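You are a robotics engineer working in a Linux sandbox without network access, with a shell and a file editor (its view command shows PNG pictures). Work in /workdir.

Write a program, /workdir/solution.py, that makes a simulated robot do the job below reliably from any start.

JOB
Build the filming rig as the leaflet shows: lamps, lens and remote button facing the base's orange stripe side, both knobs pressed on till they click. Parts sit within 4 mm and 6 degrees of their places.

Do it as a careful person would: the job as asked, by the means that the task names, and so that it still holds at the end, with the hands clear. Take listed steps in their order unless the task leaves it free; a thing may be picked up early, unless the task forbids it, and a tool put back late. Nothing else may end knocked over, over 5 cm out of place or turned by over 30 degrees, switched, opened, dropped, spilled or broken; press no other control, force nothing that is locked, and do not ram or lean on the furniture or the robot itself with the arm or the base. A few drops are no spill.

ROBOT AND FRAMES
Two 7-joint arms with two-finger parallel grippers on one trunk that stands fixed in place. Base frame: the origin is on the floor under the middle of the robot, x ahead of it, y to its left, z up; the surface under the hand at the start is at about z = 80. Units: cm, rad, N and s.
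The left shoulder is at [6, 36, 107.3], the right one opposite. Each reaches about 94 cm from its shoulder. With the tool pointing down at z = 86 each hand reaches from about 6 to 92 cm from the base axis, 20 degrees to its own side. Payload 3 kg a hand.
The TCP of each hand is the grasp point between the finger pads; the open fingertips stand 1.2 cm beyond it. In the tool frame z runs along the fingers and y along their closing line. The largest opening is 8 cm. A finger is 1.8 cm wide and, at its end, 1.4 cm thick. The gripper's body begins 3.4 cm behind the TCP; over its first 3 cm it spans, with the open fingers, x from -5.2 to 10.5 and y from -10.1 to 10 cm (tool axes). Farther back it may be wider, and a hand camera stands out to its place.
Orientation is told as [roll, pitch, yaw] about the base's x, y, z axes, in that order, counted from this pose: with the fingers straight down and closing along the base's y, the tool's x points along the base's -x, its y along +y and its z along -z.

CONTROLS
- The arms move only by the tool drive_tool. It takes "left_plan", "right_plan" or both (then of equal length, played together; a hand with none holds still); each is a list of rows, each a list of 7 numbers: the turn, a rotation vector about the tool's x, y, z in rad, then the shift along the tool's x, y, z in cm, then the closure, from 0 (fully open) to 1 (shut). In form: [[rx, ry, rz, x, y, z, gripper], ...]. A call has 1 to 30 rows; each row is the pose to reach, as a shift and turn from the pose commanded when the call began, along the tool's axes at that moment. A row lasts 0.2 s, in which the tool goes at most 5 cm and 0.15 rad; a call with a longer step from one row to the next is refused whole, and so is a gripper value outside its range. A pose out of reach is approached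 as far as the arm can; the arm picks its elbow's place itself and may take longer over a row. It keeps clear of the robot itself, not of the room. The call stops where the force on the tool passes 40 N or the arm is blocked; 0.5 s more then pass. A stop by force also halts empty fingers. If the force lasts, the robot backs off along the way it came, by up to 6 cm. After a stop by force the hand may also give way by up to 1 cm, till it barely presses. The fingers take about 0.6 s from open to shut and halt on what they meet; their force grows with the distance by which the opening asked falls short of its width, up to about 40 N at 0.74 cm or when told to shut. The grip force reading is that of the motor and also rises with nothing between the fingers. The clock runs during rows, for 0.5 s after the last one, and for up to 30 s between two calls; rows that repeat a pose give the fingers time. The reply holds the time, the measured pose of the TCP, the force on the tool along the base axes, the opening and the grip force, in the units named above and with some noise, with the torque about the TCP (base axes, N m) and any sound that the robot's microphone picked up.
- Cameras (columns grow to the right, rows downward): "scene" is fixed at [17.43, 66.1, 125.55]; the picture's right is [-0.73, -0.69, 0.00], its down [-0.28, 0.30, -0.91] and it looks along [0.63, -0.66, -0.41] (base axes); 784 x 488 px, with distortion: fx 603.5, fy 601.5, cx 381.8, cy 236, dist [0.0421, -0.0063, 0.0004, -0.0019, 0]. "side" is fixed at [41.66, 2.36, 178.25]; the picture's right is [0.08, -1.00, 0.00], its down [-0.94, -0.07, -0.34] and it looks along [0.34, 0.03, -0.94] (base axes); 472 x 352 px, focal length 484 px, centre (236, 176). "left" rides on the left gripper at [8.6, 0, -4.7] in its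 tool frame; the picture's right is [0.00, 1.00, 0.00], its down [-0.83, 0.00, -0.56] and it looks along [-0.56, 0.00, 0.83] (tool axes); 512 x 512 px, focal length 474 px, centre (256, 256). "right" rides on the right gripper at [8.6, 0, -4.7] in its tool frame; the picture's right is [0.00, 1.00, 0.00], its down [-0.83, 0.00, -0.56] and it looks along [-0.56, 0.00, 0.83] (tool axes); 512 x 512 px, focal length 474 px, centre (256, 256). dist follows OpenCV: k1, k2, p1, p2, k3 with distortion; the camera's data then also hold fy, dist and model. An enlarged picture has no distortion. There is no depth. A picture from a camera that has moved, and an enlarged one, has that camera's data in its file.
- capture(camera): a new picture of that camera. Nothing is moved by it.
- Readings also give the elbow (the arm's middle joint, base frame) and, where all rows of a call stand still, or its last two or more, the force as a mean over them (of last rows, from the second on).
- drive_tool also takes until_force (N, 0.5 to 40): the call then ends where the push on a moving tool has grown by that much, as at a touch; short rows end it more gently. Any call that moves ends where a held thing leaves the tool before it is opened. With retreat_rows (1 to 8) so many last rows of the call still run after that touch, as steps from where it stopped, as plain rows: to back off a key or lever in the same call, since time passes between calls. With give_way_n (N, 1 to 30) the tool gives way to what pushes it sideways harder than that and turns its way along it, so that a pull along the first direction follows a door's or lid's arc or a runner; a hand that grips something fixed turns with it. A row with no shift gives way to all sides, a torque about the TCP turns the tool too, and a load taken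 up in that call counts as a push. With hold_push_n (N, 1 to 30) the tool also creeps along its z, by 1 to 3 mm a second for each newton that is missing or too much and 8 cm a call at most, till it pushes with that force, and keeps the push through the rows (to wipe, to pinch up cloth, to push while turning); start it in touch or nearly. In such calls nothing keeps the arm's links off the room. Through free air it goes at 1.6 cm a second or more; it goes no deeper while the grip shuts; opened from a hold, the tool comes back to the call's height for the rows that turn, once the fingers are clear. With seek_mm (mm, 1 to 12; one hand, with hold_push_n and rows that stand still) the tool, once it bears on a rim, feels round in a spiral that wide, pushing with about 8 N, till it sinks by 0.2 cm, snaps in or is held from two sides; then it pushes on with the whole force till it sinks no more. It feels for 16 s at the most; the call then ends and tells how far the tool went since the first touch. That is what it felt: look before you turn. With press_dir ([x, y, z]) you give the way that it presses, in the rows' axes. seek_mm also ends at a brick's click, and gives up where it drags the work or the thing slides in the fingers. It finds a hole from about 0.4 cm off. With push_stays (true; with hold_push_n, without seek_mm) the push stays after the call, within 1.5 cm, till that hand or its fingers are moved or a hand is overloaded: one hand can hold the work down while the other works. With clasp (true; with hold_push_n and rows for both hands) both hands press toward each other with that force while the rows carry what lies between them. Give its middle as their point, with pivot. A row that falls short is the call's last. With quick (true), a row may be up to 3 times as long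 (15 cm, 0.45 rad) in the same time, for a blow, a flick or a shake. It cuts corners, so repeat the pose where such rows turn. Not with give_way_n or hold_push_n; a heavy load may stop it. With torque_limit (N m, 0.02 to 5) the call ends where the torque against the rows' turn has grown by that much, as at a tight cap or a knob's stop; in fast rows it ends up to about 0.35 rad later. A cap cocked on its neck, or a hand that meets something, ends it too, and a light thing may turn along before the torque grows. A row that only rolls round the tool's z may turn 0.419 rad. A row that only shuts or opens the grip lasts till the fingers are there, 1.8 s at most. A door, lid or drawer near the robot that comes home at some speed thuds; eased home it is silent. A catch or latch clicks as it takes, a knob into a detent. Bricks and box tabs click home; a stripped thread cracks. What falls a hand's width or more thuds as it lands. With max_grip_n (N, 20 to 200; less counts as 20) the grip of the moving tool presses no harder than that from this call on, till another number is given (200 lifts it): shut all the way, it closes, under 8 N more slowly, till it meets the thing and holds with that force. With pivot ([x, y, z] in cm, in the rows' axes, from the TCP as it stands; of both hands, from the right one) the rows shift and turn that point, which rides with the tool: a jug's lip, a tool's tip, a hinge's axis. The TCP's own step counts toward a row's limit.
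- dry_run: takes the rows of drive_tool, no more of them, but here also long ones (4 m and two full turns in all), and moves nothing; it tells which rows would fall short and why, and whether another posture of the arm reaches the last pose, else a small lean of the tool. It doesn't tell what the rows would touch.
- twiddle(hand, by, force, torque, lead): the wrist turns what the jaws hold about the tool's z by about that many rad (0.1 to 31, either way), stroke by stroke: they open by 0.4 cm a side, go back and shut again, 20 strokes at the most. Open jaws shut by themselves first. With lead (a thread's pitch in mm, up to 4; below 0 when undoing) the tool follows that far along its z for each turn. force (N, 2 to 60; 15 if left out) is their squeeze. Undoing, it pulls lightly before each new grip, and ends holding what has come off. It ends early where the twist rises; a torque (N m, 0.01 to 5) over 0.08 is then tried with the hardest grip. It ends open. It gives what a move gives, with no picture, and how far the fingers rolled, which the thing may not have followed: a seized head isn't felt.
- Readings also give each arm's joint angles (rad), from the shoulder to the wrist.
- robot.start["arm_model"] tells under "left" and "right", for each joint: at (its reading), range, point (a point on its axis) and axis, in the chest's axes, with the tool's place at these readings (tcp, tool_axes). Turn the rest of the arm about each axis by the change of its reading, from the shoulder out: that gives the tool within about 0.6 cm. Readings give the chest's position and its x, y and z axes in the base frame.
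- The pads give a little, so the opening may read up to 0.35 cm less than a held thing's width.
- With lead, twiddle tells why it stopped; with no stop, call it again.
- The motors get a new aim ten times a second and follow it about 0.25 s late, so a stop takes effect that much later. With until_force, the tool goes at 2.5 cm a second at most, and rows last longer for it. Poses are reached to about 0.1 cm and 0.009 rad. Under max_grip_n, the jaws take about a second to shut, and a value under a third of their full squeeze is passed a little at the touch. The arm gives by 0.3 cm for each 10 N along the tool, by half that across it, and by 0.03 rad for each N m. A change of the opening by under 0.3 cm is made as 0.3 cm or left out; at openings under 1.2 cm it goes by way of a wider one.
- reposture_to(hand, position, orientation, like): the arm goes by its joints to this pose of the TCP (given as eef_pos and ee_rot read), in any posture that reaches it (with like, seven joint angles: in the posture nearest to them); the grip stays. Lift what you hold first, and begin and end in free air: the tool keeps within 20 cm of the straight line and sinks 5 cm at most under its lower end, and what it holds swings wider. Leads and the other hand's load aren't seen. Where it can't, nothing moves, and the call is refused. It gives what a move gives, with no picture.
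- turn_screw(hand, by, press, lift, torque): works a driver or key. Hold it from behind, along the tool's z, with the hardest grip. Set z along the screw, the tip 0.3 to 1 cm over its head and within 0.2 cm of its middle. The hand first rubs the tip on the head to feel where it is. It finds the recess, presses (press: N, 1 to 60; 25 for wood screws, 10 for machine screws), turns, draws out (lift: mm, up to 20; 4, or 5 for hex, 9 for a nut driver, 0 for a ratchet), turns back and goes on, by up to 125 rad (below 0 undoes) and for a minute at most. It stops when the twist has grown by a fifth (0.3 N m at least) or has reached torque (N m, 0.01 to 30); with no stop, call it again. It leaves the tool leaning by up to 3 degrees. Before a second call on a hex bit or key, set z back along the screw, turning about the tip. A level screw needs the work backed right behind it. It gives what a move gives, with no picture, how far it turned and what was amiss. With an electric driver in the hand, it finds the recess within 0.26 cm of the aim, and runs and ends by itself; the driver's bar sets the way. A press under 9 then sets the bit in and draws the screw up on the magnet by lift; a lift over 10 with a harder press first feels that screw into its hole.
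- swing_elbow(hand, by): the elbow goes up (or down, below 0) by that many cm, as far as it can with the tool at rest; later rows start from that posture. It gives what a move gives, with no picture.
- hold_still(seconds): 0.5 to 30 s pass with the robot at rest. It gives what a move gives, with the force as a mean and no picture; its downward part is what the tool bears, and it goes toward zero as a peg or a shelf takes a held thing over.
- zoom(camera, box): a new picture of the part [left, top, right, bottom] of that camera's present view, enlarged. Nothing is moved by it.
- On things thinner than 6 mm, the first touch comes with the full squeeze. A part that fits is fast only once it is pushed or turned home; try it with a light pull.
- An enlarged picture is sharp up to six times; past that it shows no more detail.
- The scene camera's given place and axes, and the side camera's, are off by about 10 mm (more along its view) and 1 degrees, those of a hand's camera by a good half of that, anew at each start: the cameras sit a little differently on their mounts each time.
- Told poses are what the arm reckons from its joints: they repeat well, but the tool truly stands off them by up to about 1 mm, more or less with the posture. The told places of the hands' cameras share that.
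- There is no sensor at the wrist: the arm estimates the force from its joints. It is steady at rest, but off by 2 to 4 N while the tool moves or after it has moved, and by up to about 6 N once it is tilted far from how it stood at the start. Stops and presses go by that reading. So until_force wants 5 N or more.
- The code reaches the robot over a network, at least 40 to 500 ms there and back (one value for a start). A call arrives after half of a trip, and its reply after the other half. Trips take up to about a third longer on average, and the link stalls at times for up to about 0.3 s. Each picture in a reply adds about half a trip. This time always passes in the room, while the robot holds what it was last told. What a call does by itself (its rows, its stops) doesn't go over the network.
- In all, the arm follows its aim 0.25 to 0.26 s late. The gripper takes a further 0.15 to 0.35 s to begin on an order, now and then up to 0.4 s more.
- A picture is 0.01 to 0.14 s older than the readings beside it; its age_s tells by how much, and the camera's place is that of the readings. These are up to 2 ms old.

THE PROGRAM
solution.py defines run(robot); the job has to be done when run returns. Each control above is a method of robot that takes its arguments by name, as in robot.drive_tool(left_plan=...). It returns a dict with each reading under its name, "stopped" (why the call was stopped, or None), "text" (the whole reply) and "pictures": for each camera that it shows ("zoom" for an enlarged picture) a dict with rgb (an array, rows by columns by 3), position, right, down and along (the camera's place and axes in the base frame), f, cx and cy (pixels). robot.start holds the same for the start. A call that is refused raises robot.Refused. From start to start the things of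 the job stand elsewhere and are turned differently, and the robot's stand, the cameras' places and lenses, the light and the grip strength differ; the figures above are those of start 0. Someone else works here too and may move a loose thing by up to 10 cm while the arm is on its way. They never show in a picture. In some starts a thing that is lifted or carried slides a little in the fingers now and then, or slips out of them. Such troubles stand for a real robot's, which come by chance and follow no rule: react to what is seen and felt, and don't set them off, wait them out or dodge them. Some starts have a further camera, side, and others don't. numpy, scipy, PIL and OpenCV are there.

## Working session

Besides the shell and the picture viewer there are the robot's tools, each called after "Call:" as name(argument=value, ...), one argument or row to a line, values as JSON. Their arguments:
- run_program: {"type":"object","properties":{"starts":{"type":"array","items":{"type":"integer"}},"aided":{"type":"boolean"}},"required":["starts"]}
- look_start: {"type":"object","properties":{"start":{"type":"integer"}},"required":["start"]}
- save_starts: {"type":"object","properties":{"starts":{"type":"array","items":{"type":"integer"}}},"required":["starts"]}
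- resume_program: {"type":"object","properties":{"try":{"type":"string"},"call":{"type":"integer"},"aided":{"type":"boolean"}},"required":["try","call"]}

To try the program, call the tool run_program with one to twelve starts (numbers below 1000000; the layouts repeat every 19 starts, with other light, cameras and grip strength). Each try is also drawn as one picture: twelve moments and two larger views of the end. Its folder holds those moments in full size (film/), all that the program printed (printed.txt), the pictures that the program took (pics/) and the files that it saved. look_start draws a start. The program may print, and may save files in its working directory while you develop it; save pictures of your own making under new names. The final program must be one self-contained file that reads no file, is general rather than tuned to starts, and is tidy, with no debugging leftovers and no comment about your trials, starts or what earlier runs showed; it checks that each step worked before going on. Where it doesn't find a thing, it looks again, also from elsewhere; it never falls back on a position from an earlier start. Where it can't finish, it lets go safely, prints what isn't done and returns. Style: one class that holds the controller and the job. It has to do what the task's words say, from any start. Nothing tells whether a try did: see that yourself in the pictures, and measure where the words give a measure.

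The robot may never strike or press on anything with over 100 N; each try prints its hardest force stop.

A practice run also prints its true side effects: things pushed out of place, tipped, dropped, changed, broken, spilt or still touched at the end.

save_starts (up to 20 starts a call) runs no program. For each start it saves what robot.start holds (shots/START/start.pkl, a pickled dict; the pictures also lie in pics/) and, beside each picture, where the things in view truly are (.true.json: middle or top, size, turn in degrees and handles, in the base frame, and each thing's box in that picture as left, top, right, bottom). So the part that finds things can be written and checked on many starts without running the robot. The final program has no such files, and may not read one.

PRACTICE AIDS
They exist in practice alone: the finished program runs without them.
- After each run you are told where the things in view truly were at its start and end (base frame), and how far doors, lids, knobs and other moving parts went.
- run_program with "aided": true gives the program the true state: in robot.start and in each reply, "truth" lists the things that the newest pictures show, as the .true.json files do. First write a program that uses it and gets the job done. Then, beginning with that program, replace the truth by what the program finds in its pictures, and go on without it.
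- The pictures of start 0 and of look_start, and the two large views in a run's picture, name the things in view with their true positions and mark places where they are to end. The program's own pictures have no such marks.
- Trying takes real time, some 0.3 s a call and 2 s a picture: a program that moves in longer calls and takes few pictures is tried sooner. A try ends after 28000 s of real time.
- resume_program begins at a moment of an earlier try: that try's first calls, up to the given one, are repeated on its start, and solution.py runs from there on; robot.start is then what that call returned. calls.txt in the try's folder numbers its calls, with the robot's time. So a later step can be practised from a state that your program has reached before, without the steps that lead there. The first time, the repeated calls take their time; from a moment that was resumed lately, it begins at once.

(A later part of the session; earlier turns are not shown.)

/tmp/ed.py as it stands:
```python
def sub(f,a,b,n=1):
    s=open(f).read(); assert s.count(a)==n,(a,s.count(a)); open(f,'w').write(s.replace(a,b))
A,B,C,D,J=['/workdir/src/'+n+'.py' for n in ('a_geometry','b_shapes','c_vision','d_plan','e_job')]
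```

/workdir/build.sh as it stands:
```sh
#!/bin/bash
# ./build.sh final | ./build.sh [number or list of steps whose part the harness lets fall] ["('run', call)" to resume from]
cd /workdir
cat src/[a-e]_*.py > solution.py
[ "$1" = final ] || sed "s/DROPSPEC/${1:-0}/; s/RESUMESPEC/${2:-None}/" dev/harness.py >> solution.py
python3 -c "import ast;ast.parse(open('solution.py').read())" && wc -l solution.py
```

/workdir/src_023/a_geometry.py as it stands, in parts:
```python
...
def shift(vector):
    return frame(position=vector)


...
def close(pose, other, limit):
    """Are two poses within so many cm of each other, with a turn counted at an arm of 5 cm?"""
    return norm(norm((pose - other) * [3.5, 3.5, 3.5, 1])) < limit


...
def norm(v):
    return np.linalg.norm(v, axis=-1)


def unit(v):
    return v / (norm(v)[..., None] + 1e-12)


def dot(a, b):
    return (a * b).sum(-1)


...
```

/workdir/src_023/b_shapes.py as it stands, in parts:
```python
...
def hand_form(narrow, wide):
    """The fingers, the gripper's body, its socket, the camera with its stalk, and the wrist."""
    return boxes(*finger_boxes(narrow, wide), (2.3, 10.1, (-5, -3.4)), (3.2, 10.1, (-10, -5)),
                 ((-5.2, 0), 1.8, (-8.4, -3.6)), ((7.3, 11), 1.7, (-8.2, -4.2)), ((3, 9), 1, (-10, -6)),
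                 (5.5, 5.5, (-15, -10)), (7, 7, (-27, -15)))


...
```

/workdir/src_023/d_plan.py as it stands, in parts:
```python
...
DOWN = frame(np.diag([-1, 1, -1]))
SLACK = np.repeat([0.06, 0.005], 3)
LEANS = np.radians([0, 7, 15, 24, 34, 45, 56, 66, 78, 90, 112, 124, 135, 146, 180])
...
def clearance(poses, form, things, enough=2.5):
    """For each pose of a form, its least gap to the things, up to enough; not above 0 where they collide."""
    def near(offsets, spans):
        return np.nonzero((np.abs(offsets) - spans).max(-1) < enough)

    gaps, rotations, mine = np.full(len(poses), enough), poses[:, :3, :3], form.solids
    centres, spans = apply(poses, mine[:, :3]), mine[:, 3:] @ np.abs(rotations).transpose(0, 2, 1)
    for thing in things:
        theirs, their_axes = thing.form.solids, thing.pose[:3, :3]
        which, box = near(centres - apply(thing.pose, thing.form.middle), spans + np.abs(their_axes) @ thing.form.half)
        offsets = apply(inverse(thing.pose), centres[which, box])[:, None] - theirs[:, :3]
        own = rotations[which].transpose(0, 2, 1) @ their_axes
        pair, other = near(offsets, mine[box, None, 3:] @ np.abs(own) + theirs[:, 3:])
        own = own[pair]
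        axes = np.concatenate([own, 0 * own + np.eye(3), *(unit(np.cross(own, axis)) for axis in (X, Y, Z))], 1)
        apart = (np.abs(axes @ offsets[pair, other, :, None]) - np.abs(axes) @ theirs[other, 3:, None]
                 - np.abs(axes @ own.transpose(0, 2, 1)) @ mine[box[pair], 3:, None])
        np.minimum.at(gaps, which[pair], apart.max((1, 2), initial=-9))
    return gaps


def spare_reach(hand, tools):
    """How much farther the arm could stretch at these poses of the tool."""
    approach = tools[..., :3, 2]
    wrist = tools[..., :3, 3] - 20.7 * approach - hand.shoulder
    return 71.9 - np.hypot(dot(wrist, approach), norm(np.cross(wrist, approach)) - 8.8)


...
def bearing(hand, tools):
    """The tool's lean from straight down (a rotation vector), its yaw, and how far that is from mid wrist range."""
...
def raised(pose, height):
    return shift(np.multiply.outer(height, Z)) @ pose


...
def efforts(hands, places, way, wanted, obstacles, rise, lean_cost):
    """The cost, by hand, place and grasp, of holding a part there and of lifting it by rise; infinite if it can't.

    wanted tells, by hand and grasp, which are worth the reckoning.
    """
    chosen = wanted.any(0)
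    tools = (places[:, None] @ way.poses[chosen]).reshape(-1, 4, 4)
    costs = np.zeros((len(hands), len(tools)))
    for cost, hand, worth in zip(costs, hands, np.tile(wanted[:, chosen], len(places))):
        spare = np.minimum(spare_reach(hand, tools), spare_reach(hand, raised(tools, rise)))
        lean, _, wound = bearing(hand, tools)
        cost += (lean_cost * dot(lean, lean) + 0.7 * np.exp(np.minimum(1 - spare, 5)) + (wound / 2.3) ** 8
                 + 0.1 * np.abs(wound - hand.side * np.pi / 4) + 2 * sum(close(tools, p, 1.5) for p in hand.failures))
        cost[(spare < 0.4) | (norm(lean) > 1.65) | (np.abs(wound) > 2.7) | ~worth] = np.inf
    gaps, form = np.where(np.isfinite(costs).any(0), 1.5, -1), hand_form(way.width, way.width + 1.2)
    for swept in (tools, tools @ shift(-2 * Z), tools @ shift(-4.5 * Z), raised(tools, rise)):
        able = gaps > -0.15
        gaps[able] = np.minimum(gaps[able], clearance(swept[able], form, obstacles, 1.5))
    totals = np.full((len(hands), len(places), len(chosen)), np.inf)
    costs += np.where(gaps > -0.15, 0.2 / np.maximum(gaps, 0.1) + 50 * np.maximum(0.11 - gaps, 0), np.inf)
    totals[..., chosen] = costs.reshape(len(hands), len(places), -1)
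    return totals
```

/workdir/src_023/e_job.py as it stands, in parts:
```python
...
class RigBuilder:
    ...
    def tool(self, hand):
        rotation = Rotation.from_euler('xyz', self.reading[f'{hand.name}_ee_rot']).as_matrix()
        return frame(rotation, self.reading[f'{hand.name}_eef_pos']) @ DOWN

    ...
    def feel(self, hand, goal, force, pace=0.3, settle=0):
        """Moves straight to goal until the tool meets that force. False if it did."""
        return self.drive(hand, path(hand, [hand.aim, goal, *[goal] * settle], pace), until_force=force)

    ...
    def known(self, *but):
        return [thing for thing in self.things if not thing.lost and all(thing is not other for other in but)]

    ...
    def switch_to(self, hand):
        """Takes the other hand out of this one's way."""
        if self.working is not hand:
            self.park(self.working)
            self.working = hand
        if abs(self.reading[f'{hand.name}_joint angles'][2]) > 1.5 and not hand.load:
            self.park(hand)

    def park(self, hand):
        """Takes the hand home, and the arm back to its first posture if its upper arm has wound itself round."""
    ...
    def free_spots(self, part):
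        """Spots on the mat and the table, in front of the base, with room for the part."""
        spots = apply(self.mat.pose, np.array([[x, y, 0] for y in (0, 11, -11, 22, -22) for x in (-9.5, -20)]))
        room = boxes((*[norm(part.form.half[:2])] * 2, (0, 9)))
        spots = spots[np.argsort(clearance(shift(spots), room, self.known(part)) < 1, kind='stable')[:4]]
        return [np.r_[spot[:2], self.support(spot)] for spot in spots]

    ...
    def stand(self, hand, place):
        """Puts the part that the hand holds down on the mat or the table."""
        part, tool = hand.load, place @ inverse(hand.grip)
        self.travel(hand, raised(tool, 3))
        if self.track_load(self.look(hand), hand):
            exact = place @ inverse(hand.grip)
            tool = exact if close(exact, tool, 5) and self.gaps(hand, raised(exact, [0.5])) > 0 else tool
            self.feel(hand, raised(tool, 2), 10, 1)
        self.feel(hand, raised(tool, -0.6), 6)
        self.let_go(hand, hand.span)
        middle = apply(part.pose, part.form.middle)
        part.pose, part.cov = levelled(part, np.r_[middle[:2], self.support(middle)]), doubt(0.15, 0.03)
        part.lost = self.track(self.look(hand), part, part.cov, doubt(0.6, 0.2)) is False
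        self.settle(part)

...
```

```bash
cd /workdir; grep -E "c30[5-8]\]" runs/023_start144/trace.txt | cut -c1-260; grep -E "c3(3[7-9]|4[0-9]|6[1-9]|7[0-9]|8[01])\]" runs/023_start144/trace.txt | cut -c1-240; ls runs/023_start144; tail -5 runs/023_start144/printed.txt
```

```text
[ 697.1 c305] PLAN left battery right cost 13.2 w3.8 STATION [62.  5. 80.] [-0.7 -0.   4.3] [ -0. -78.] 178 18.3 -> [  0. -78.] 180 21.2 cpu 5.1
[ 697.1 c306] drive r 4  [61.27, 9.62, 91.35] F [-0.2, -0.8, -0.3] w 3.76 j [1.9, 1.6, -1.3, 2.0, 0.6, -0.1, -2.0] stopped in row 3 (right hand): the force on the to
[ 703.7 c306] EXC in stand RuntimeError('the right hand was stopped on its way')
[ 703.7 c306] EXC in advance RuntimeError('the right hand was stopped on its way')
[ 703.7 c307] drive r 5 {'until_force': 20} [61.2, 9.71, 93.32] F [-0.5, 0.8, 0.4] w 3.76 j [1.9, 1.6, -1.3, 2.0, 0.5, -0.1, -2.0] 
[ 705.3 c307] < recover 
[ 705.3 c308] PLAN left battery right cost 15.2 w3.8 STATION [62. 16. 80.] [-0.7 -0.   4.3] [ -0. -78.] 179 20.1 -> [  0. -78.] 180 13.5 cpu 5.4
[ 805.0 c337] PLAN left battery right cost 8.8 w3.8 STATION [51.  5. 80.] [-0.72  -0.009  4.325] [ -1. -76.] 179 6.2 -> [-54. -54.] 135 14.4 cpu 2.5
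[ 805.0 c338] drive r 20  [50.9, 5.5, 87.45] F [-0.1, -0.4, 0.6] w 3.76 j [2.0, 1.5, -1.2, 1.8, 0.0, 1.0, -1.3] 
[ 812.7 c339] picture 85
[ 812.7 c339]   obs battery q0.86 s0.50 d[ 0.   -0.    0.03] [-0.1 -0.1 -0.1] sd[0.09 0.09 0.07]
[ 812.7 c339]   obs battery q0.93 s0.96 d[ 1.19 -1.21  0.31] [-14.3 -14.2  -0.2] sd[0.2  0.21 0.14]
[ 812.7 c340] drive r 3 {'until_force': 10} [50.81, 5.64, 86.7] F [0.5, -0.5, 0.1] w 3.76 j [2.0, 1.2, -1.2, 1.9, 0.2, 0.9, -1.4] 
[ 814.9 c341] drive r 9 {'until_force': 6} [50.82, 5.64, 84.47] F [0.2, -0.1, 1.7] w 3.76 j [2.0, 1.3, -1.1, 1.9, 0.2, 0.9, -1.4] stopped in row 9 (right hand): the force on the to
[ 817.5 c342] drive r 1  [50.81, 5.64, 84.47] F [0.1, -0.3, 1.2] w 5.05 j [2.0, 1.3, -1.1, 1.9, 0.2, 0.9, -1.4] 
[ 818.7 c343] drive r 6  [46.7, 9.68, 88.41] F [0.5, -1.6, 1.3] w 5.05 j [2.0, 1.2, -1.2, 1.8, 0.1, 1.0, -1.4] 
[ 820.5 c344] picture 86
[ 820.5 c344]   obs battery q0.14 s1.00 d[ 0.01 -0.01  0.01] [-0.1  0.2  0.5] sd[0.1  0.08 0.13]
[ 820.5 c344]   obs battery q0.36 s1.00 d[-1.15 -0.33 -0.15] [ 2.2 15.4  0.3] sd[0.03 0.08 0.28]
[ 820.5 c344]   obs battery q0.32 s1.00 d[-0.2  -0.17  0.15] [3.5 7.1 1.1] sd[0.05 0.06 0.12]
[ 820.5 c344]   obs battery q0.30 s1.00 d[-0.21 -0.18  0.14] [3.5 6.8 1.9] sd[0.05 0.05 0.12]
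[ 820.5 c344]   obs battery q0.15 s1.00 d[-0.01 -0.02  0.01] [-0.5  0.1  2.2] sd[0.09 0.09 0.14]
[ 820.5 c344] < stand 
[ 820.5 c345] drive r 19  [55.35, 13.01, 104.35] F [0.7, -1.3, 1.1] w 8.02 j [1.7, 1.1, -1.4, 1.4, 0.8, 1.4, 0.1] 
[ 826.6 c346] drive r 13  [60.41, 14.88, 113.54] F [0.7, -1.7, 1.2] w 8.02 j [1.2, 1.0, -1.3, 0.7, 1.0, 1.8, 1.4] 
[ 829.8 c347] picture 87
[ 829.8 c348] drive r 16  [64.35, -8.69, 113.6] F [0.3, -1.4, 1.6] w 8.02 j [1.4, 0.7, -1.4, 1.5, 0.7, 1.5, -0.8] 
[ 834.3 c349] picture 88
[ 834.3 c349]   reject battery q0.00 e-7 [76.2 15.7 93.9] 
[ 834.3 c349] < find_in_seat False
[ 877.5 c361] picture 93
[ 877.5 c361]   accept battery q0.77 e218 [51.6  3.8 80.8] 
[ 877.5 c361]   pick battery 5 0.42000000000000004 cpu 31
[ 877.5 c361] FOUND battery [51.59  3.77 80.78] [103.4 -39.1 103.4] cpu 54 
[ 877.5 c362] drive l 11  [40.02, 45.01, 113.95] F [-0.8, 1.5, -0.3] w 7.98 j [-0.1, -0.7, -0.2, 2.5, -0.1, 1.3, -0.2] 
[ 910.4 c363] PLAN left battery right cost 8.4 w3.8 STATION [51.  5. 80.] [-0.7  0.   4.3] [16. 18.] 139 17.7 -> [-47. -47.] 135 15.6 cpu 8.8
[ 910.4 c364] drive r 18  [52.76, -5.74, 91.66] F [0.0, -2.1, -0.3] w 5.09 j [0.3, 0.3, 0.2, 2.1, 0.4, 0.9, -1.8] 
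[ 914.9 c365] drive r 5  [54.86, 0.8, 88.0] F [-0.2, -0.3, 0.7] w 5.09 j [0.3, 0.5, 0.3, 1.9, 0.3, 0.9, -2.1] 
[ 916.5 c366] picture 94
[ 916.5 c366]   obs battery q0.95 s1.00 d[-0.14  0.17  0.08] [-0.3  0.  -0.1] sd[0.06 0.05 0.04]
[ 916.5 c367] drive r 2  [53.5, 2.02, 83.89] F [0.5, -1.4, 0.5] w 5.09 j [0.3, 0.6, 0.3, 1.9, 0.3, 0.8, -2.1] 
[ 918.3 c368] drive r 6 {'until_force': 10} [52.87, 2.62, 81.96] F [0.2, -1.2, 2.0] w 5.09 j [0.3, 0.6, 0.3, 1.9, 0.3, 0.8, -2.1] stopped in row 6 (right hand): the force on the to
[ 920.4 c368] EXC in take RuntimeError('the fingers do not get round the battery')
[ 920.4 c368] EXC in advance RuntimeError('the fingers do not get round the battery')
[ 920.4 c369] drive r 9 {'until_force': 20} [54.11, 1.51, 85.59] F [0.5, -1.2, 0.6] w 5.09 j [0.3, 0.6, 0.3, 1.9, 0.3, 0.8, -2.1] 
[ 922.8 c370] drive r 18  [58.18, 10.23, 103.46] F [0.6, -1.6, -0.1] w 8.02 j [0.7, 0.5, -0.1, 1.4, 0.2, 1.2, 0.3] 
[ 927.2 c371] drive r 12  [60.51, 15.08, 113.48] F [0.9, -1.3, 1.3] w 8.02 j [0.9, 0.8, -0.3, 0.7, 0.2, 1.6, 1.6] 
[ 930.2 c372] picture 95
[ 930.2 c373] drive r 16  [64.49, -8.66, 113.53] F [0.8, -1.4, 1.0] w 8.02 j [0.6, 0.3, -0.2, 1.5, 0.0, 1.3, -0.5] 
[ 934.7 c374] picture 96
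[ 934.7 c374]   obs base q0.77 s0.68 d[-0.05  0.    0.03] [-0. -0.  0.] sd[0.02 0.02 0.04]
[ 934.7 c374]   obs base q0.77 s0.68 d[-0.06  0.01  0.04] [-0. -0.  0.] sd[0.02 0.02 0.04]
[ 934.7 c374]   obs base q0.65 s0.55 d[ 0.04  0.16 -0.02] [-0.  0.  0.] sd[0.02 0.02 0.05]
[ 934.7 c374]   obs base q0.66 s0.55 d[ 0.06  0.18 -0.06] [0.  0.  0.1] sd[0.02 0.03 0.05]
[ 934.7 c374]   obs remote q0.80 s0.75 d[-0.03 -0.02  0.02] [-0.1 -0.5 -0.7] sd[0.06 0.07 0.08]
[ 934.7 c374]   obs remote q0.78 s0.77 d[-0.05  0.02  0.25] [-1.7 -1.6 -1.1] sd[0.14 0.21 0.3 ]
[ 934.7 c374]   obs remote q0.83 s0.75 d[0.01 0.02 0.02] [0.3 0.5 0.4] sd[0.05 0.07 0.09]
[ 934.7 c374]   obs remote q0.85 s0.77 d[0.   0.03 0.22] [ 1.7 -0.2  0.6] sd[0.11 0.16 0.34]
[ 934.7 c374]   obs windshield q0.97 s1.00 d[-0.03 -0.01 -0.02] [0.  0.2 0. ] sd[0.05 0.04 0.08]
[ 934.7 c374]   obs windshield q0.97 s1.00 d[ 0.02 -0.01  0.03] [-0.2 -0.   0. ] sd[0.03 0.06 0.07]
[ 934.7 c374]   obs cradle q0.74 s0.58 d[-0.02 -0.12  0.01] [0.6 0.4 0.6] sd[0.05 0.05 0.08]
[ 934.7 c374]   obs cradle q0.76 s0.54 d[ 0.06 -0.22 -0.16] [0.4 0.8 0.5] sd[0.12 0.11 0.18]
[ 934.7 c374]   obs cradle q0.68 s0.51 d[0.01 0.1  0.03] [-0.5 -0.4 -0.6] sd[0.04 0.06 0.08]
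[ 934.7 c374]   obs cradle q0.68 s0.50 d[ 0.09  0.24 -0.13] [ 0.  -0.5 -0.3] sd[0.1  0.15 0.21]
[ 934.7 c374]   obs camera q0.77 s0.78 d[-0.02 -0.04 -0.02] [ 0.6 -0.2  0.7] sd[0.06 0.06 0.07]
[ 934.7 c374]   obs camera q0.77 s0.78 d[ 0.04 -0.08 -0.09] [ 0.8 -0.4  0.9] sd[0.15 0.13 0.16]
[ 934.7 c374]   obs camera q0.78 s0.83 d[0.03 0.04 0.  ] [-0.7  0.2 -0.5] sd[0.05 0.07 0.07]
[ 934.7 c374]   obs camera q0.81 s0.83 d[ 0.11  0.17 -0.14] [-0.7  0.2 -0.5] sd[0.11 0.16 0.16]
[ 934.7 c374]   obs lamp q0.64 s0.99 d[0.09 0.04 0.09] [-0.2  3.1 -0.1] sd[0.04 0.06 0.05]
[ 934.7 c374]   obs lamp q0.63 s0.99 d[0.04 0.1  0.15] [-0.2  3.1 -0.1] sd[0.08 0.11 0.1 ]
[ 934.7 c374]   obs lamp q0.62 s1.00 d[0.05 0.02 0.01] [0.  0.2 0.2] sd[0.04 0.03 0.06]
[ 934.7 c374]   obs lamp q0.63 s1.00 d[ 0.07  0.03 -0.02] [0.1 0.2 0.2] sd[0.06 0.04 0.1 ]
[ 934.7 c374]   obs lamp q0.59 s0.97 d[-0.03 -0.03  0.02] [-0.2 -0.5  0.6] sd[0.05 0.02 0.06]
[ 934.7 c374]   obs lamp q0.59 s0.97 d[-0.07 -0.02  0.07] [-0.2 -0.6  0.6] sd[0.08 0.03 0.1 ]
[ 934.7 c374]   obs lamp q0.71 s1.00 d[-0.04  0.    0.  ] [0.1 0.6 0.2] sd[0.03 0.07 0.05]
[ 934.7 c374]   obs lamp q0.71 s1.00 d[-0.05 -0.03  0.03] [0.2 0.6 0.2] sd[0.06 0.12 0.09]
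[ 934.7 c374]   obs battery q0.92 s0.28 d[-0.03 -0.02 -0.01] [0.2 0.  0.1] sd[0.07 0.08 0.06]
[ 934.7 c374]   obs battery q0.78 s0.22 d[0.03 0.01 0.03] [-0.1  0.4 -0. ] sd[0.08 0.07 0.08]
[ 934.7 c374]   obs battery q0.75 s0.23 d[-0.02 -0.04  0.14] [-0.2 -0.2 -0.1] sd[0.25 0.2  0.3 ]
[ 934.7 c374] INSPECTED open ['left battery', 'orange filter', 'blue filter'] lost []
[ 934.7 c374] < recover 
[ 934.7 c375] drive r 10  [40.14, -44.95, 114.06] F [1.6, -1.4, 1.2] w 8.02 j [0.2, -0.7, -0.4, 2.5, -0.3, 1.3, -0.0] 
[ 954.4 c376] PLAN left battery left cost 9.7 w3.8 STATION [51.  5. 80.] [0.7 0.  4.3] [16. 18.] -221 14.3 -> [66. -0.] -90 9.2 cpu 8.4
[ 954.4 c377] drive l 18  [48.11, 21.02, 99.68] F [-0.2, 2.1, 1.6] w 5.09 j [0.5, -0.1, -0.1, 2.3, -0.1, 1.1, -1.7] 
[ 958.9 c378] drive l 17  [54.78, 1.03, 87.88] F [0.3, -0.3, -1.1] w 5.09 j [0.5, 0.6, 0.1, 1.6, -0.1, 1.3, -3.2] 
[ 962.9 c379] picture 97
[ 962.9 c379]   obs battery q0.95 s1.00 d[ 0.28  0.   -0.09] [-0.1 -0.1  0. ] sd[0.06 0.05 0.05]
[ 962.9 c380] drive l 2  [53.67, 2.02, 83.7] F [1.4, 0.1, -0.5] w 5.09 j [0.5, 0.7, 0.1, 1.7, -0.1, 1.2, -3.2] 
[ 964.6 c381] drive l 6 {'until_force': 10} [53.12, 2.55, 81.98] F [0.2, 1.6, 1.3] w 5.09 j [0.5, 0.7, 0.1, 1.7, -0.1, 1.2, -3.1] stopped in row 6 (left hand): the force on the too
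[ 966.7 c381] EXC in take RuntimeError('the fingers do not get round the battery')
[ 966.7 c381] EXC in advance RuntimeError('the fingers do not get round the battery')
calls.txt
film
film.png
log.pkl
pics
printed.txt
solution.py
trace.txt
Setback: the fingers do not get round the battery.
Setback: the fingers do not get round the battery.
Setback: the fingers do not get round the battery.
The rig is built.
time 1528.5 done 16
```

```bash
cd /workdir; cat > /tmp/e1.py <<'E'
exec(open('/tmp/ed.py').read())
sub(D,"""        axes = np.concatenate([own, 0 * own + np.eye(3), *(unit(np.cross(own, axis)) for axis in (X, Y, Z))], 1)
""","""        axes = np.concatenate([own, 0 * own + np.eye(3), *(unit(np.cross(own, axis) + 1e-6) for axis in (X, Y, Z))], 1)
""")
sub(B,"""((7.3, 11), 1.7, (-8.2, -4.2)), ((3, 9), 1, (-10, -6)),
                 (5.5, 5.5, (-15, -10)), (7, 7, (-27, -15)))""","""((7.3, 11), 1.7, (-8.2, -4.2)), ((9.4, 10.5), 1.7, (-4.2, -3.5)),
                 ((3, 9), 1, (-10, -6)), (5.5, 5.5, (-15, -10)), (7, 7, (-27, -15)))""")
sub(D,'''def spare_reach(hand, tools):
    """How much farther the arm could stretch at these poses of the tool."""
    approach = tools[..., :3, 2]
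    wrist = tools[..., :3, 3] - 20.7 * approach - hand.shoulder
    return 71.9 - np.hypot(dot(wrist, approach), norm(np.cross(wrist, approach)) - 8.8)
''','''def to_wrist(hand, tools):
    """The way from the shoulder to the wrist joint, which stands 20.7 behind the TCP and 8.8 off the tool's axis."""
    approach = tools[..., :3, 2]
    way = tools[..., :3, 3] - 20.7 * approach - hand.shoulder
    return way - 8.8 * unit(way - dot(way, approach)[..., None] * approach)


def spare_reach(hand, tools):
    """How much farther the arm could stretch at these poses of the tool."""
    return UPPER_ARM + FOREARM - norm(to_wrist(hand, tools))


def elbow_room(hand, tools):
    """How near the elbow may come to the trunk's axis; it swings to the side that the tool points away from."""
    way, pull = to_wrist(hand, tools), 0.2 * Z - tools[..., :3, 2]
    cos = np.clip((dot(way, way) + UPPER_ARM ** 2 - FOREARM ** 2) / (2 * UPPER_ARM * norm(way)), -1, 1)[..., None]
    upper_arm = cos * unit(way) + np.sqrt(1 - cos ** 2) * unit(np.cross(way, np.cross(pull, way)))
    return norm((hand.shoulder + UPPER_ARM * upper_arm)[..., :2])
''')
sub(D,"""SLACK = np""","""UPPER_ARM, FOREARM = 32.65, 39.25
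SLACK = np""")
sub(D,"""        lean, _, wound = bearing(hand, tools)
        cost += (lean_cost * dot(lean, lean) + 0.7 * np.exp(np.minimum(1 - spare, 5)) + (wound / 2.3) ** 8
                 + 0.1 * np.abs(wound - hand.side * np.pi / 4) + 2 * sum(close(tools, p, 1.5) for p in hand.failures))
""","""        lean, _, wound = bearing(hand, tools)
        to_other_hand = norm(tools[:, :2, 3] - hand.home[:2, 3] * [1, -1])
        cost += lean_cost * dot(lean, lean) + (wound / 2.3) ** 8 + 0.1 * np.abs(wound - hand.side * np.pi / 4)
        cost += 0.7 * np.exp(np.minimum(1 - spare, 5)) + 2 * sum(close(tools, pose, 1.5) for pose in hand.failures)
        cost += 0.5 * np.maximum(13 - elbow_room(hand, tools), 0) + 0.4 * np.maximum(28 - to_other_hand, 0)
""")
sub(J,"""        spots = spots[np.argsort(clearance(shift(spots), room, self.known(part)) < 1, kind='stable')[:4]]""",
"""        spots = spots[np.argsort(clearance(shift(spots), room, self.known(part)) < 1, kind='stable')[:6]]""")
sub(J,'''        """Takes the other hand out of this one's way."""
        if self.working is not hand:
            self.park(self.working)
            self.working = hand
        if abs(self.reading[f'{hand.name}_joint angles'][2]) > 1.5 and not hand.load:
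            self.park(hand)
''','''        """Takes the other hand out of this one's way, and this arm out of an awkward posture."""
        if self.working is not hand:
            self.park(self.working)
            self.working = hand
        wound = abs(self.reading[f'{hand.name}_joint angles'][2]) > 1.5 and not hand.load
        if wound or norm(self.reading[f'{hand.name}_elbow'][:2]) < 12:
            self.park(hand)
''')
sub(J,"""        self.feel(hand, raised(tool, -0.6), 6)
        self.let_go""","""        if not self.feel(hand, raised(tool, -0.6), 6) and 'blocked' in str(self.reading['stopped']):
            raise RuntimeError(f'the arm does not bring the {part.kind} down')
        self.let_go""")
E
python3 /tmp/e1.py; ./build.sh; export OMP_NUM_THREADS=1
(python3 dev/simplan.py 77.3,5 > /tmp/p1.txt &
python3 dev/simplan.py 77.3,-5 > /tmp/p2.txt &
python3 dev/simplan.py 67.3,-15 > /tmp/p3.txt &
python3 dev/simplan.py 77.3,0 > /tmp/p4.txt &
wait); cat /tmp/p[1-4].txt; nproc
```

```text
1823 solution.py
77.3,5
   microphone     l  1.3 w1.8  [0.  0.  5.9] [-3. -6.] -30 3.0 0.26 -> [-3. -6.] -30 9.9 2.5 cpu 0.5
   remote         r  1.2 w3  [0.  0.  4.2] [ 0. -0.] 0 14.9 1.15 -> [ 0. -0.] 0 3.4 0.3 cpu 0.4
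   windshield     r  1.5 w3.4  [0.  0.  3.3] [13. -7.] 60 5.2 1.33 -> [  7. -13.] 30 2.7 0.47 cpu 0.2
   right post     l  1.9 w1.58  [0.  0.  9.3] [ -0. -24.] 0 26.0 2.5 -> [ -0. -24.] 0 3.1 2.5 cpu 0.9
   short post     l  1.2 w1.58  [0.  0.  5.9] [-0. -7.] 0 15.0 0.49 -> [-7.  0.] -90 2.2 1.12 cpu 0.7
   left post      l  0.5 w1.58  [0.  0.  9.3] [ 0. -0.] 0 6.6 2.5 -> [ 0. -0.] 0 4.7 1.65 cpu 0.5
   cradle         l  3.1 w6.2  [0. 0. 3.] [ 0. -7.] -180 2.2 1.3 -> [ 0. -7.] -180 3.5 0.52 cpu 2.6
   camera         r  3.2 w5.38  [-0.3  0.   3.4] [  0. -15.] 0 16.0 0.13 -> [  0. -15.] 0 1.4 0.88 cpu 1.6
   right lamp     l  1.9 w5.6  [0. 0. 5.] [  0. -24.] 0 26.6 1.66 -> [  0. -24.] 0 2.9 2.01 cpu 2.3
   left lamp      l  0.5 w5.6  [0. 0. 5.] [ 0. -0.] 0 9.4 1.85 -> [ 0. -0.] 0 4.3 2.01 cpu 0.7
   right battery  r  5.7 w1.6 STATION [56. 16. 80.] [0.  0.  4.2] [ 0. -0.] 90 18.9 2.4 -> [ 0. -0.] 135 8.2 2.5 cpu 4.1
   right battery  r  3.1 w3.8  [0.7 0.  4.6] [ 11. -11.] 45 12.4 2.5 -> [  0. -15.] 0 3.4 0.15 cpu 6.9
   left battery   r  4.1 w3.8 STATION [67.  5. 80.] [0.35 0.   4.3 ] [ 0. -0.] 0 19.3 2.5 -> [ 0. -0.] 0 6.9 2.1 cpu 3.7
   left battery   l  1.7 w3.8  [0.7 0.  4.3] [ 0. -7.] 0 13.8 2.1 -> [ 0. -7.] 0 4.1 0.32 cpu 0.7
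   orange filter  r  8.2 w0.3 STATION blue filter [0.  0.8 7.9] [15. -0.] 90 3.7 2.5 -> [15. -0.] 90 4.3 0.22 cpu 1.8
   orange filter  l  3.5 w2.4  [0.  0.  7.5] [ -0. -24.] 0 3.9 0.48 -> [ -0. -24.] 0 13.4 0.48 cpu 2.2
   blue filter    r  2.7 w0.3  [0.  0.8 7.9] [15. -0.] 90 10.1 2.5 -> [15. -0.] 90 4.3 0.22 cpu 1.5
   right knob     l  3.2 w1.8  [0.  0.  1.7] [ -0. -24.] 0 19.9 0.36 -> [ -0. -24.] 0 2.6 0.3 cpu 10.2
   left knob      l  1.4 w1.8  [0.  0.  1.7] [ 0. -0.] 0 19.0 0.55 -> [ 0. -0.] 0 3.7 0.43 cpu 1.4
77.3,-5
   microphone     l  1.8 w1.8  [0.  0.  5.9] [-3. -6.] -30 1.2 0.26 -> [-3. -6.] -30 5.9 2.5 cpu 0.5
   remote         r  1.1 w3  [0.  0.  4.2] [ 0. -0.] 0 17.2 1.15 -> [ 0. -0.] 0 7.4 0.3 cpu 0.3
   windshield     r  0.8 w3.4  [0.  0.  3.3] [-3. -6.] -30 4.9 1.17 -> [ 0. -7.] 0 5.0 0.8 cpu 0.4
   right post     r  0.9 w1.58  [0.  0.  9.3] [-0. -7.] 0 2.5 2.5 -> [-0. -7.] 0 7.2 2.5 cpu 2.6
   short post     l  3.7 w1.58  [0.  0.  6.6] [ -0. -15.] 0 15.2 1.12 -> [ -0. -15.] 0 1.3 0.11 cpu 3.1
   left post      l  0.7 w1.58  [0.  0.  9.3] [-0. -7.] 0 6.9 2.5 -> [-0. -7.] 0 3.9 1.7 cpu 0.4
   cradle         l  3.3 w6.2  [0. 0. 3.] [ -0. -15.] -180 4.0 1.3 -> [ -0. -15.] -180 1.3 0.49 cpu 2.5
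   camera         r  1.6 w5.38  [0.  0.  3.4] [ 0. -7.] 0 13.7 0.2 -> [ 0. -7.] 0 3.4 0.94 cpu 0.5
   right lamp     l  2.2 w5.6 STATION [66. -5. 80.] [0. 0. 5.] [ 0. -0.] 0 8.4 1.5 -> [ 0. -0.] 0 7.7 2.1 cpu 3.7
   right lamp     r  0.6 w5.6  [0. 0. 5.] [ 0. -0.] 0 12.8 2.1 -> [ 0. -0.] 0 4.3 2.01 cpu 2.8
   left lamp      l  0.7 w5.6  [0. 0. 5.] [ 0. -7.] 0 20.6 1.77 -> [ 0. -7.] 0 3.5 2.01 cpu 0.9
   right battery  r  4.4 w1.6 STATION [ 56. -16.  80.] [0.  0.  4.2] [ 0. -0.] 90 19.8 2.4 -> [ 0. -0.] 90 26.3 2.5 cpu 5.1
   right battery  r  1.7 w3.8  [0.7 0.  4.3] [ 0. -7.] 0 21.3 2.5 -> [ 0. -7.] 0 4.1 0.32 cpu 1.7
   left battery   l  3.2 w3.8  [0.7 0.  4.6] [ -0. -15.] 0 11.1 2.5 -> [  0. -15.] 0 3.4 0.15 cpu 3.8
   orange filter  r  5.6 w0.3  [0.  0.8 7.9] [34. -0.] 90 4.8 2.5 -> [34. -0.] 90 2.6 0.19 cpu 1.8
   blue filter    r  2.2 w0.3  [0.  0.  7.9] [ 0. -0.] 90 10.7 2.2 -> [ 0. -0.] 90 5.2 0.13 cpu 1.4
   right knob     l  3.7 w1.8 STATION [56.  6. 80.] [0.  0.  1.7] [ 0. -0.] 0 13.1 0.55 -> [ 0. -0.] -30 21.7 0.56 cpu 9.7
   right knob     r  1.4 w1.8  [0.  0.  1.7] [ 0. -0.] 30 14.8 0.56 -> [ 0. -0.] 0 3.7 0.43 cpu 5.9
   left knob      l  1.7 w1.8  [0.  0.  1.7] [-0. -7.] 0 21.3 0.47 -> [-0. -7.] 0 3.0 0.38 cpu 1.2
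67.3,-15
   microphone     l  0.6 w1.8  [0.  0.  5.9] [ 0. -0.] -30 5.0 0.92 -> [ 0. -0.] -30 6.5 2.35 cpu 0.6
   remote         r  1.0 w3  [0.  0.  4.2] [ 0. -0.] 0 27.9 1.15 -> [ 0. -0.] 0 20.0 0.3 cpu 0.3
   windshield     r  0.6 w3.4  [0.  0.  3.3] [ 0. -0.] -30 11.8 2.14 -> [ 0. -0.] 0 16.2 0.8 cpu 0.4
   right post     r  0.5 w1.58  [0.  0.  9.3] [ 0. -0.] 90 14.6 1.7 -> [ 0. -0.] 0 16.6 2.5 cpu 0.9
   short post     l  1.4 w1.58  [0.  0.  5.9] [ -0. -15.] 0 20.2 1.12 -> [-15.   0.] -90 2.7 0.74 cpu 0.7
   left post      l  0.6 w1.58  [0.  0.  9.3] [ 0. -0.] 0 10.3 2.5 -> [ 0. -0.] 0 5.8 1.65 cpu 0.5
   cradle         l  1.9 w6.2  [0. 0. 3.] [0. 7.] 0 4.6 0.64 -> [ 0. -7.] -180 1.4 0.52 cpu 1.0
   camera         r  1.4 w5.38  [0.  0.  3.4] [ 0. -0.] 0 20.1 0.2 -> [ 0. -0.] 0 13.8 1.02 cpu 0.5
   right lamp     r  0.6 w5.6  [0. 0. 5.] [ 0. -0.] 0 9.0 1.85 -> [ 0. -0.] 0 16.0 2.01 cpu 1.4
   left lamp      l  0.6 w5.6  [0. 0. 5.] [ 0. -0.] 0 15.6 1.85 -> [ 0. -0.] 0 5.3 2.01 cpu 0.7
   right battery  r  3.9 w1.6 STATION [ 46. -26.  80.] [0.  0.  4.2] [ 0. -0.] 90 29.1 2.4 -> [ 0. -0.] 0 38.9 2.5 cpu 5.9
   right battery  r  1.2 w3.8  [0.7 0.  4.3] [ 0. -0.] 0 27.0 2.5 -> [ 0. -0.] 0 13.3 0.52 cpu 1.7
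   left battery   r  1.4 w3.8  [0.7 0.  4.3] [ 0. -0.] 90 38.7 2.5 -> [ 0. -0.] 0 6.8 0.52 cpu 0.9
   orange filter  r  2.2 w0.3  [0.  0.  7.9] [ 0. -0.] 90 14.8 2.2 -> [ 0. -0.] 90 10.0 0.13 cpu 1.4
   blue filter    r  2.2 w0.3  [0.  0.  7.9] [ 0. -0.] 90 21.3 2.2 -> [ 0. -0.] 90 16.9 0.13 cpu 1.7
   right knob     r  1.4 w1.8  [0.  0.  1.7] [ 0. -0.] 60 3.9 0.55 -> [ 0. -0.] 0 15.4 0.43 cpu 3.2
   left knob      l  1.4 w1.8  [0.  0.  1.7] [ 0. -0.] -30 21.3 0.55 -> [ 0. -0.] 0 4.8 0.43 cpu 1.5
77.3,0
   microphone     l  1.4 w1.8  [0.  0.  5.9] [-3. -6.] -30 2.2 0.26 -> [-3. -6.] -30 8.0 2.5 cpu 0.5
   remote         r  1.1 w3  [0.  0.  4.2] [ 0. -0.] 0 16.2 1.15 -> [ 0. -0.] 0 5.6 0.3 cpu 0.4
   windshield     r  1.1 w3.4  [0.  0.  3.3] [-3. -6.] -30 4.8 1.17 -> [-0. -7.] 0 2.4 0.8 cpu 0.3
   right post     r  1.8 w1.58  [0.  0.  9.3] [ -0. -15.] 0 1.0 2.5 -> [ -0. -15.] 0 8.2 2.5 cpu 2.6
   short post     l  1.7 w1.58  [0.  0.  5.9] [ -0. -15.] 0 16.5 1.12 -> [-15.   0.] -90 1.4 0.74 cpu 0.7
   left post      l  0.6 w1.58  [0.  0.  9.3] [ 0. -0.] 0 5.7 2.5 -> [ 0. -0.] 0 3.3 1.65 cpu 0.4
   cradle         l  3.0 w6.2  [0. 0. 3.] [ -0. -15.] -180 4.5 1.3 -> [ -0. -15.] -180 3.8 0.49 cpu 2.2
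   camera         r  2.2 w5.38  [0.  0.  3.4] [ 0. -7.] 0 13.6 0.2 -> [ 0. -7.] 0 1.2 0.94 cpu 0.5
   right lamp     l  2.3 w5.6 STATION [66.  0. 80.] [0. 0. 5.] [ 0. -0.] 0 9.1 1.5 -> [ 0. -0.] 0 10.4 2.1 cpu 3.6
   right lamp     r  0.7 w5.6  [0. 0. 5.] [ 0. -7.] 0 12.5 2.1 -> [ 0. -7.] 0 5.3 2.01 cpu 2.7
   left lamp      l  0.6 w5.6  [0. 0. 5.] [ 0. -7.] 0 21.4 1.77 -> [ 0. -7.] 0 5.3 2.01 cpu 0.7
   right battery  r  4.7 w1.6 STATION [56. 11. 80.] [0.  0.  4.2] [ 0. -0.] 90 19.6 2.4 -> [ 0. -0.] 135 11.7 2.5 cpu 4.8
   right battery  r  2.0 w3.8  [0.7 0.  4.3] [ 0. -7.] 0 21.6 2.5 -> [ 0. -7.] 0 2.6 0.32 cpu 1.8
   left battery   l  2.2 w3.8  [0.7 0.  4.3] [-5.  5.] -135 23.7 2.5 -> [ 0. -7.] 0 2.6 0.32 cpu 0.9
   orange filter  r  8.7 w0.3 STATION blue filter [0.  0.  7.9] [ 0. -0.] 90 3.5 2.2 -> [ 0. -0.] 90 3.7 0.13 cpu 1.9
   orange filter  l  5.1 w2.4  [-0.3  0.   7.2] [ -0. -24.] 0 1.4 0.33 -> [  0. -24.] 0 12.0 0.33 cpu 2.1
   blue filter    r  2.4 w0.3  [0.  0.  7.9] [ 0. -0.] 90 9.9 2.2 -> [ 0. -0.] 90 3.7 0.13 cpu 1.4
   right knob     l  3.8 w1.8 STATION [56.  0. 80.] [0.  0.  1.7] [ 0. -0.] 0 19.2 0.55 -> [ 0. -0.] -30 18.5 0.56 cpu 10.4
   right knob     r  1.5 w1.8  [0.  0.  1.7] [ 3. -6.] 30 20.8 0.48 -> [ 0. -7.] 0 4.8 0.38 cpu 6.5
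   left knob      l  1.5 w1.8  [0.  0.  1.7] [-0. -7.] 0 15.6 0.47 -> [-0. -7.] 0 4.8 0.38 cpu 1.1
1
```

```bash
cd /workdir; export OMP_NUM_THREADS=1
(python3 dev/replan.py 023_start144 235 "right battery" > /tmp/p1.txt 2>&1 &
python3 dev/replan.py 023_start144 276,362 "left battery" > /tmp/p2.txt 2>&1 &
python3 dev/replan.py 021_start55 539,553 "left knob" > /tmp/p3.txt 2>&1 &
python3 dev/replan.py 017_start18 269 "left knob" > /tmp/p4.txt 2>&1 &
wait); cat /tmp/p[1-4].txt
```

```text
235 [(array([ 52.9, -19.5,  81.1]), array([-0.75, -0.65, -0.07])), (array([ 52.2, -28.9,  80.8]), array([-0.64, -0.77,  0.01]))]
   right battery  r  8.1 w3.8 STATION [52. -6. 80.]1.0 [0.7 0.  4.3] [ 18. -15.] 50 39.3 0.21 -> [-66.   0.] 90 10.1 1.0 cpu 7.6
   right battery  r  1.7 w3.8  [0.7 0.  4.3] [ 0. -0.] 90 25.8 2.5 -> [-0.  0.] 0 2.9 0.51 cpu 4.4
276 [(array([ 52.9, -19.5,  81.1]), array([-0.75, -0.65, -0.07]))]
   left battery   r 10.3 w3.82 STATION [52. -6. 80.]1.0 [-1.28  0.    4.83] [  9. -17.] 41 38.3 0.63 -> [-75.   0.] 90 7.8 0.72 cpu 24.5
   left battery   l  1.3 w3.8  [-0.7  0.   4.3] [ 0. -0.] -90 18.2 2.5 -> [0. 0.] 0 6.2 0.52 cpu 0.9
362 [(array([51.6,  3.8, 80.8]), array([ 0.75, -0.66, -0.  ]))]
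   left battery   r  9.5 w3.8 STATION [52. -6. 80.]1.0 [0.7 0.  4.6] [8. 9.] 139 18.8 0.2 -> [-78.   0.] 90 7.6 0.24 cpu 4.7
   left battery   l  1.3 w3.8  [-0.7  0.   4.3] [ 0. -0.] -90 18.2 2.5 -> [0. 0.] 0 6.2 0.52 cpu 0.7
539 [(array([76.4, 20.8, 81.3]), array([-0.23,  0.97,  0.  ]))]
   left knob      l  6.7 w1.8 STATION [56. -5. 80.]0.92 [0.62 0.   1.45] [-23.  -5.] -77 11.5 0.21 -> [ -0. -43.] -180 23.2 0.61 cpu 18.0
   left knob      l  2.1 w1.8  [0.  0.  1.7] [ -7. -13.] -30 20.0 0.41 -> [ -0. -11.] -1 3.9 0.29 cpu 1.4
553 [(array([56.5,  6. , 80.8]), array([-0.71,  0.7 , -0.  ]))]
   left knob      r  6.5 w1.8 STATION [67.  6. 81.]0.92 [0.62 0.   1.45] [-32. -32.] 135 13.7 0.22 -> [ -0. -22.] 0 12.2 0.61 cpu 22.0
   left knob      l  2.0 w1.8  [0.  0.  1.7] [ -7. -13.] -30 17.2 0.42 -> [ -0. -11.] -1 3.9 0.29 cpu 1.3
269 [(array([48.6, 36.9, 80.8]), array([-0.99,  0.13,  0.  ]))]
   left knob      l  6.4 w1.8 STATION [46. -0. 80.]0.92 [-0.62  0.    1.45] [ -3. -24.] -8 44.3 0.18 -> [43. -0.] -90 14.2 0.57 cpu 37.4
   left knob      l  1.4 w1.8  [0.  0.  1.7] [-0.  0.] -30 26.3 0.52 -> [-0.  3.] 0 10.1 0.43 cpu 1.4
```

```bash
cd /workdir; ./build.sh final; awk 'length>120{print FILENAME":"FNR": "length}' src/*.py; python3 - <<'E'
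import ast,collections,re
s=open('/workdir/solution.py').read(); t=ast.parse(s)
names=collections.Counter(re.findall(r'\b\w+\b',s))
for n in ast.walk(t):
    if isinstance(n,ast.FunctionDef):
        if names[n.name]<2: print('unused def',n.name)
        loads={x.id for x in ast.walk(n) if isinstance(x,ast.Name) and isinstance(x.ctx,ast.Load)}
        stores={x.id for x in ast.walk(n) if isinstance(x,ast.Name) and isinstance(x.ctx,ast.Store)}|{a.arg for a in n.args.args}
        u=stores-loads-{'_','self'}
        if u: print(n.name,u)
for n in t.body:
    if isinstance(n,ast.Assign):
        for x in ast.walk(n):
            if isinstance(x,ast.Name) and isinstance(x.ctx,ast.Store) and names[x.id]<2: print('unused',x.id)
E
sed -n 250,275p src/c_vision.py; grep -h blocked runs/02*/trace.txt | grep -v "023_start144" | cut -c1-200 | head
```

```text
1679 solution.py
src/e_job.py:308: 121
src/e_job.py:317: 121
src/e_job.py:433: 122
shape {'rows'}
unused def run
unused def __init__

def changes(picture, old, floor):
    """The picture with those edges faded that an older backdrop, taken from the same place, has too."""
    now, then = (p.lens @ (inverse(p.camera) @ shift(floor * Z))[:3, [0, 1, 3]] for p in (picture, old))
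    before = cv2.warpPerspective(old.strength, now @ inverse(then), old.strength.shape[::-1])
    fresh = np.clip(1 - 1.3 * before / (picture.strength + 1e-6), 0, 1)[..., None]
    return Record(**{**vars(picture), **edge_maps(picture.gx * fresh, picture.gy * fresh, picture.grain)})


def leads(picture, form, floor, rests, allowed):
    """The few spots where a picture is most like the form, among those with its colour and near a bold edge."""
    reach = int(2.5 * np.median(form.half) * picture.f / (picture.camera[2, 3] - floor)) + 10
    likely = cv2.dilate(np.uint8(cv2.blur(picture.colours[form.colour], (5, 5)) > 127), np.ones((9, 9)))
    bold = cv2.dilate(np.uint8(picture.strength > 9), np.ones((reach, reach)))
    pixels = np.argwhere(likely * bold * picture.free)[:, ::-1]
    pixels = pixels[RANDOM.integers(max(len(pixels), 1), size=min(16000, 8 * len(pixels)))]
    poses = resting(form, picture, pixels, floor, rests)
    middles = poses[:, :3] @ np.r_[form.middle, 1]
    poses, middles = poses[allowed(middles)], middles[allowed(middles)]
    scores, seeds = likeness(picture, form, poses, 0.3), []
    while len(seeds) < 16 and scores.max(initial=0) > 0.2:
        seeds.append(scores.argmax())
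        scores *= np.where(norm(middles - middles[seeds[-1]]) < 2, 0.85, 1)
        scores[seeds] = 0
    if not seeds:
        return []
[ 565.0 c248] drive r 7  [59.77, -0.33, 88.3] F [0.4, 0.7, 0.8] w 3.76 j [1.7, 1.1, -0.9, 2.2, 0.8, -0.5, -2.2] stopped in row 2 (right hand): the arm was blocked
[ 567.5 c251] drive r 6  [60.56, 4.95, 89.55] F [0.1, -0.4, -0.7] w 3.76 j [1.8, 1.4, -1.1, 2.0, 0.9, -0.2, -2.2] stopped in row 3 (right hand): the arm was blocked
[ 579.7 c256] drive r 2 {'until_force': 10} [51.11, 5.63, 87.22] F [-0.4, -0.3, 0.3] w 3.76 j [2.1, 1.7, -1.3, 1.8, 0.3, 1.0, -1.4] stopped in row 2 (right hand): the arm was blocked
[ 581.6 c257] drive r 12 {'until_force': 6} [51.05, 5.67, 86.24] F [-0.8, 0.3, -0.2] w 3.76 j [2.0, 1.6, -1.3, 1.8, 0.1, 1.0, -1.3] stopped in row 6 (right hand): the arm was blocked
[ 652.6 c285] drive r 8  [60.31, 12.51, 89.99] F [0.6, 0.6, 0.6] w 3.76 j [1.9, 1.7, -1.3, 1.8, 1.0, 0.1, -2.1] stopped in row 4 (right hand): the arm was blocked
[ 655.6 c288] drive r 5  [60.59, 9.91, 90.73] F [-0.1, 1.3, -1.2] w 3.76 j [1.9, 1.6, -1.2, 1.9, 0.8, -0.1, -2.1] stopped in row 3 (right hand): the arm was blocked
[ 661.4 c291] drive r 4  [60.77, 12.5, 91.35] F [-0.1, -0.3, -0.5] w 3.76 j [1.9, 1.7, -1.3, 1.9, 0.8, 0.0, -2.0] stopped in row 2 (right hand): the arm was blocked
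[ 667.0 c294] drive r 5  [60.83, 9.2, 91.71] F [0.6, 0.8, 0.6] w 3.76 j [1.9, 1.6, -1.3, 2.0, 0.7, -0.1, -2.0] stopped in row 4 (right hand): the arm was blocked
[ 672.8 c297] drive r 4  [61.24, 12.1, 91.56] F [-0.7, 1.2, 1.4] w 3.76 j [1.9, 1.7, -1.3, 1.9, 0.6, -0.0, -2.0] stopped in row 3 (right hand): the arm was blocked
[ 680.7 c300] drive r 4  [61.1, 9.33, 91.61] F [0.1, 0.9, -0.3] w 3.76 j [1.9, 1.6, -1.3, 2.0, 0.6, -0.1, -2.0] stopped in row 3 (right hand): the arm was blocked
```

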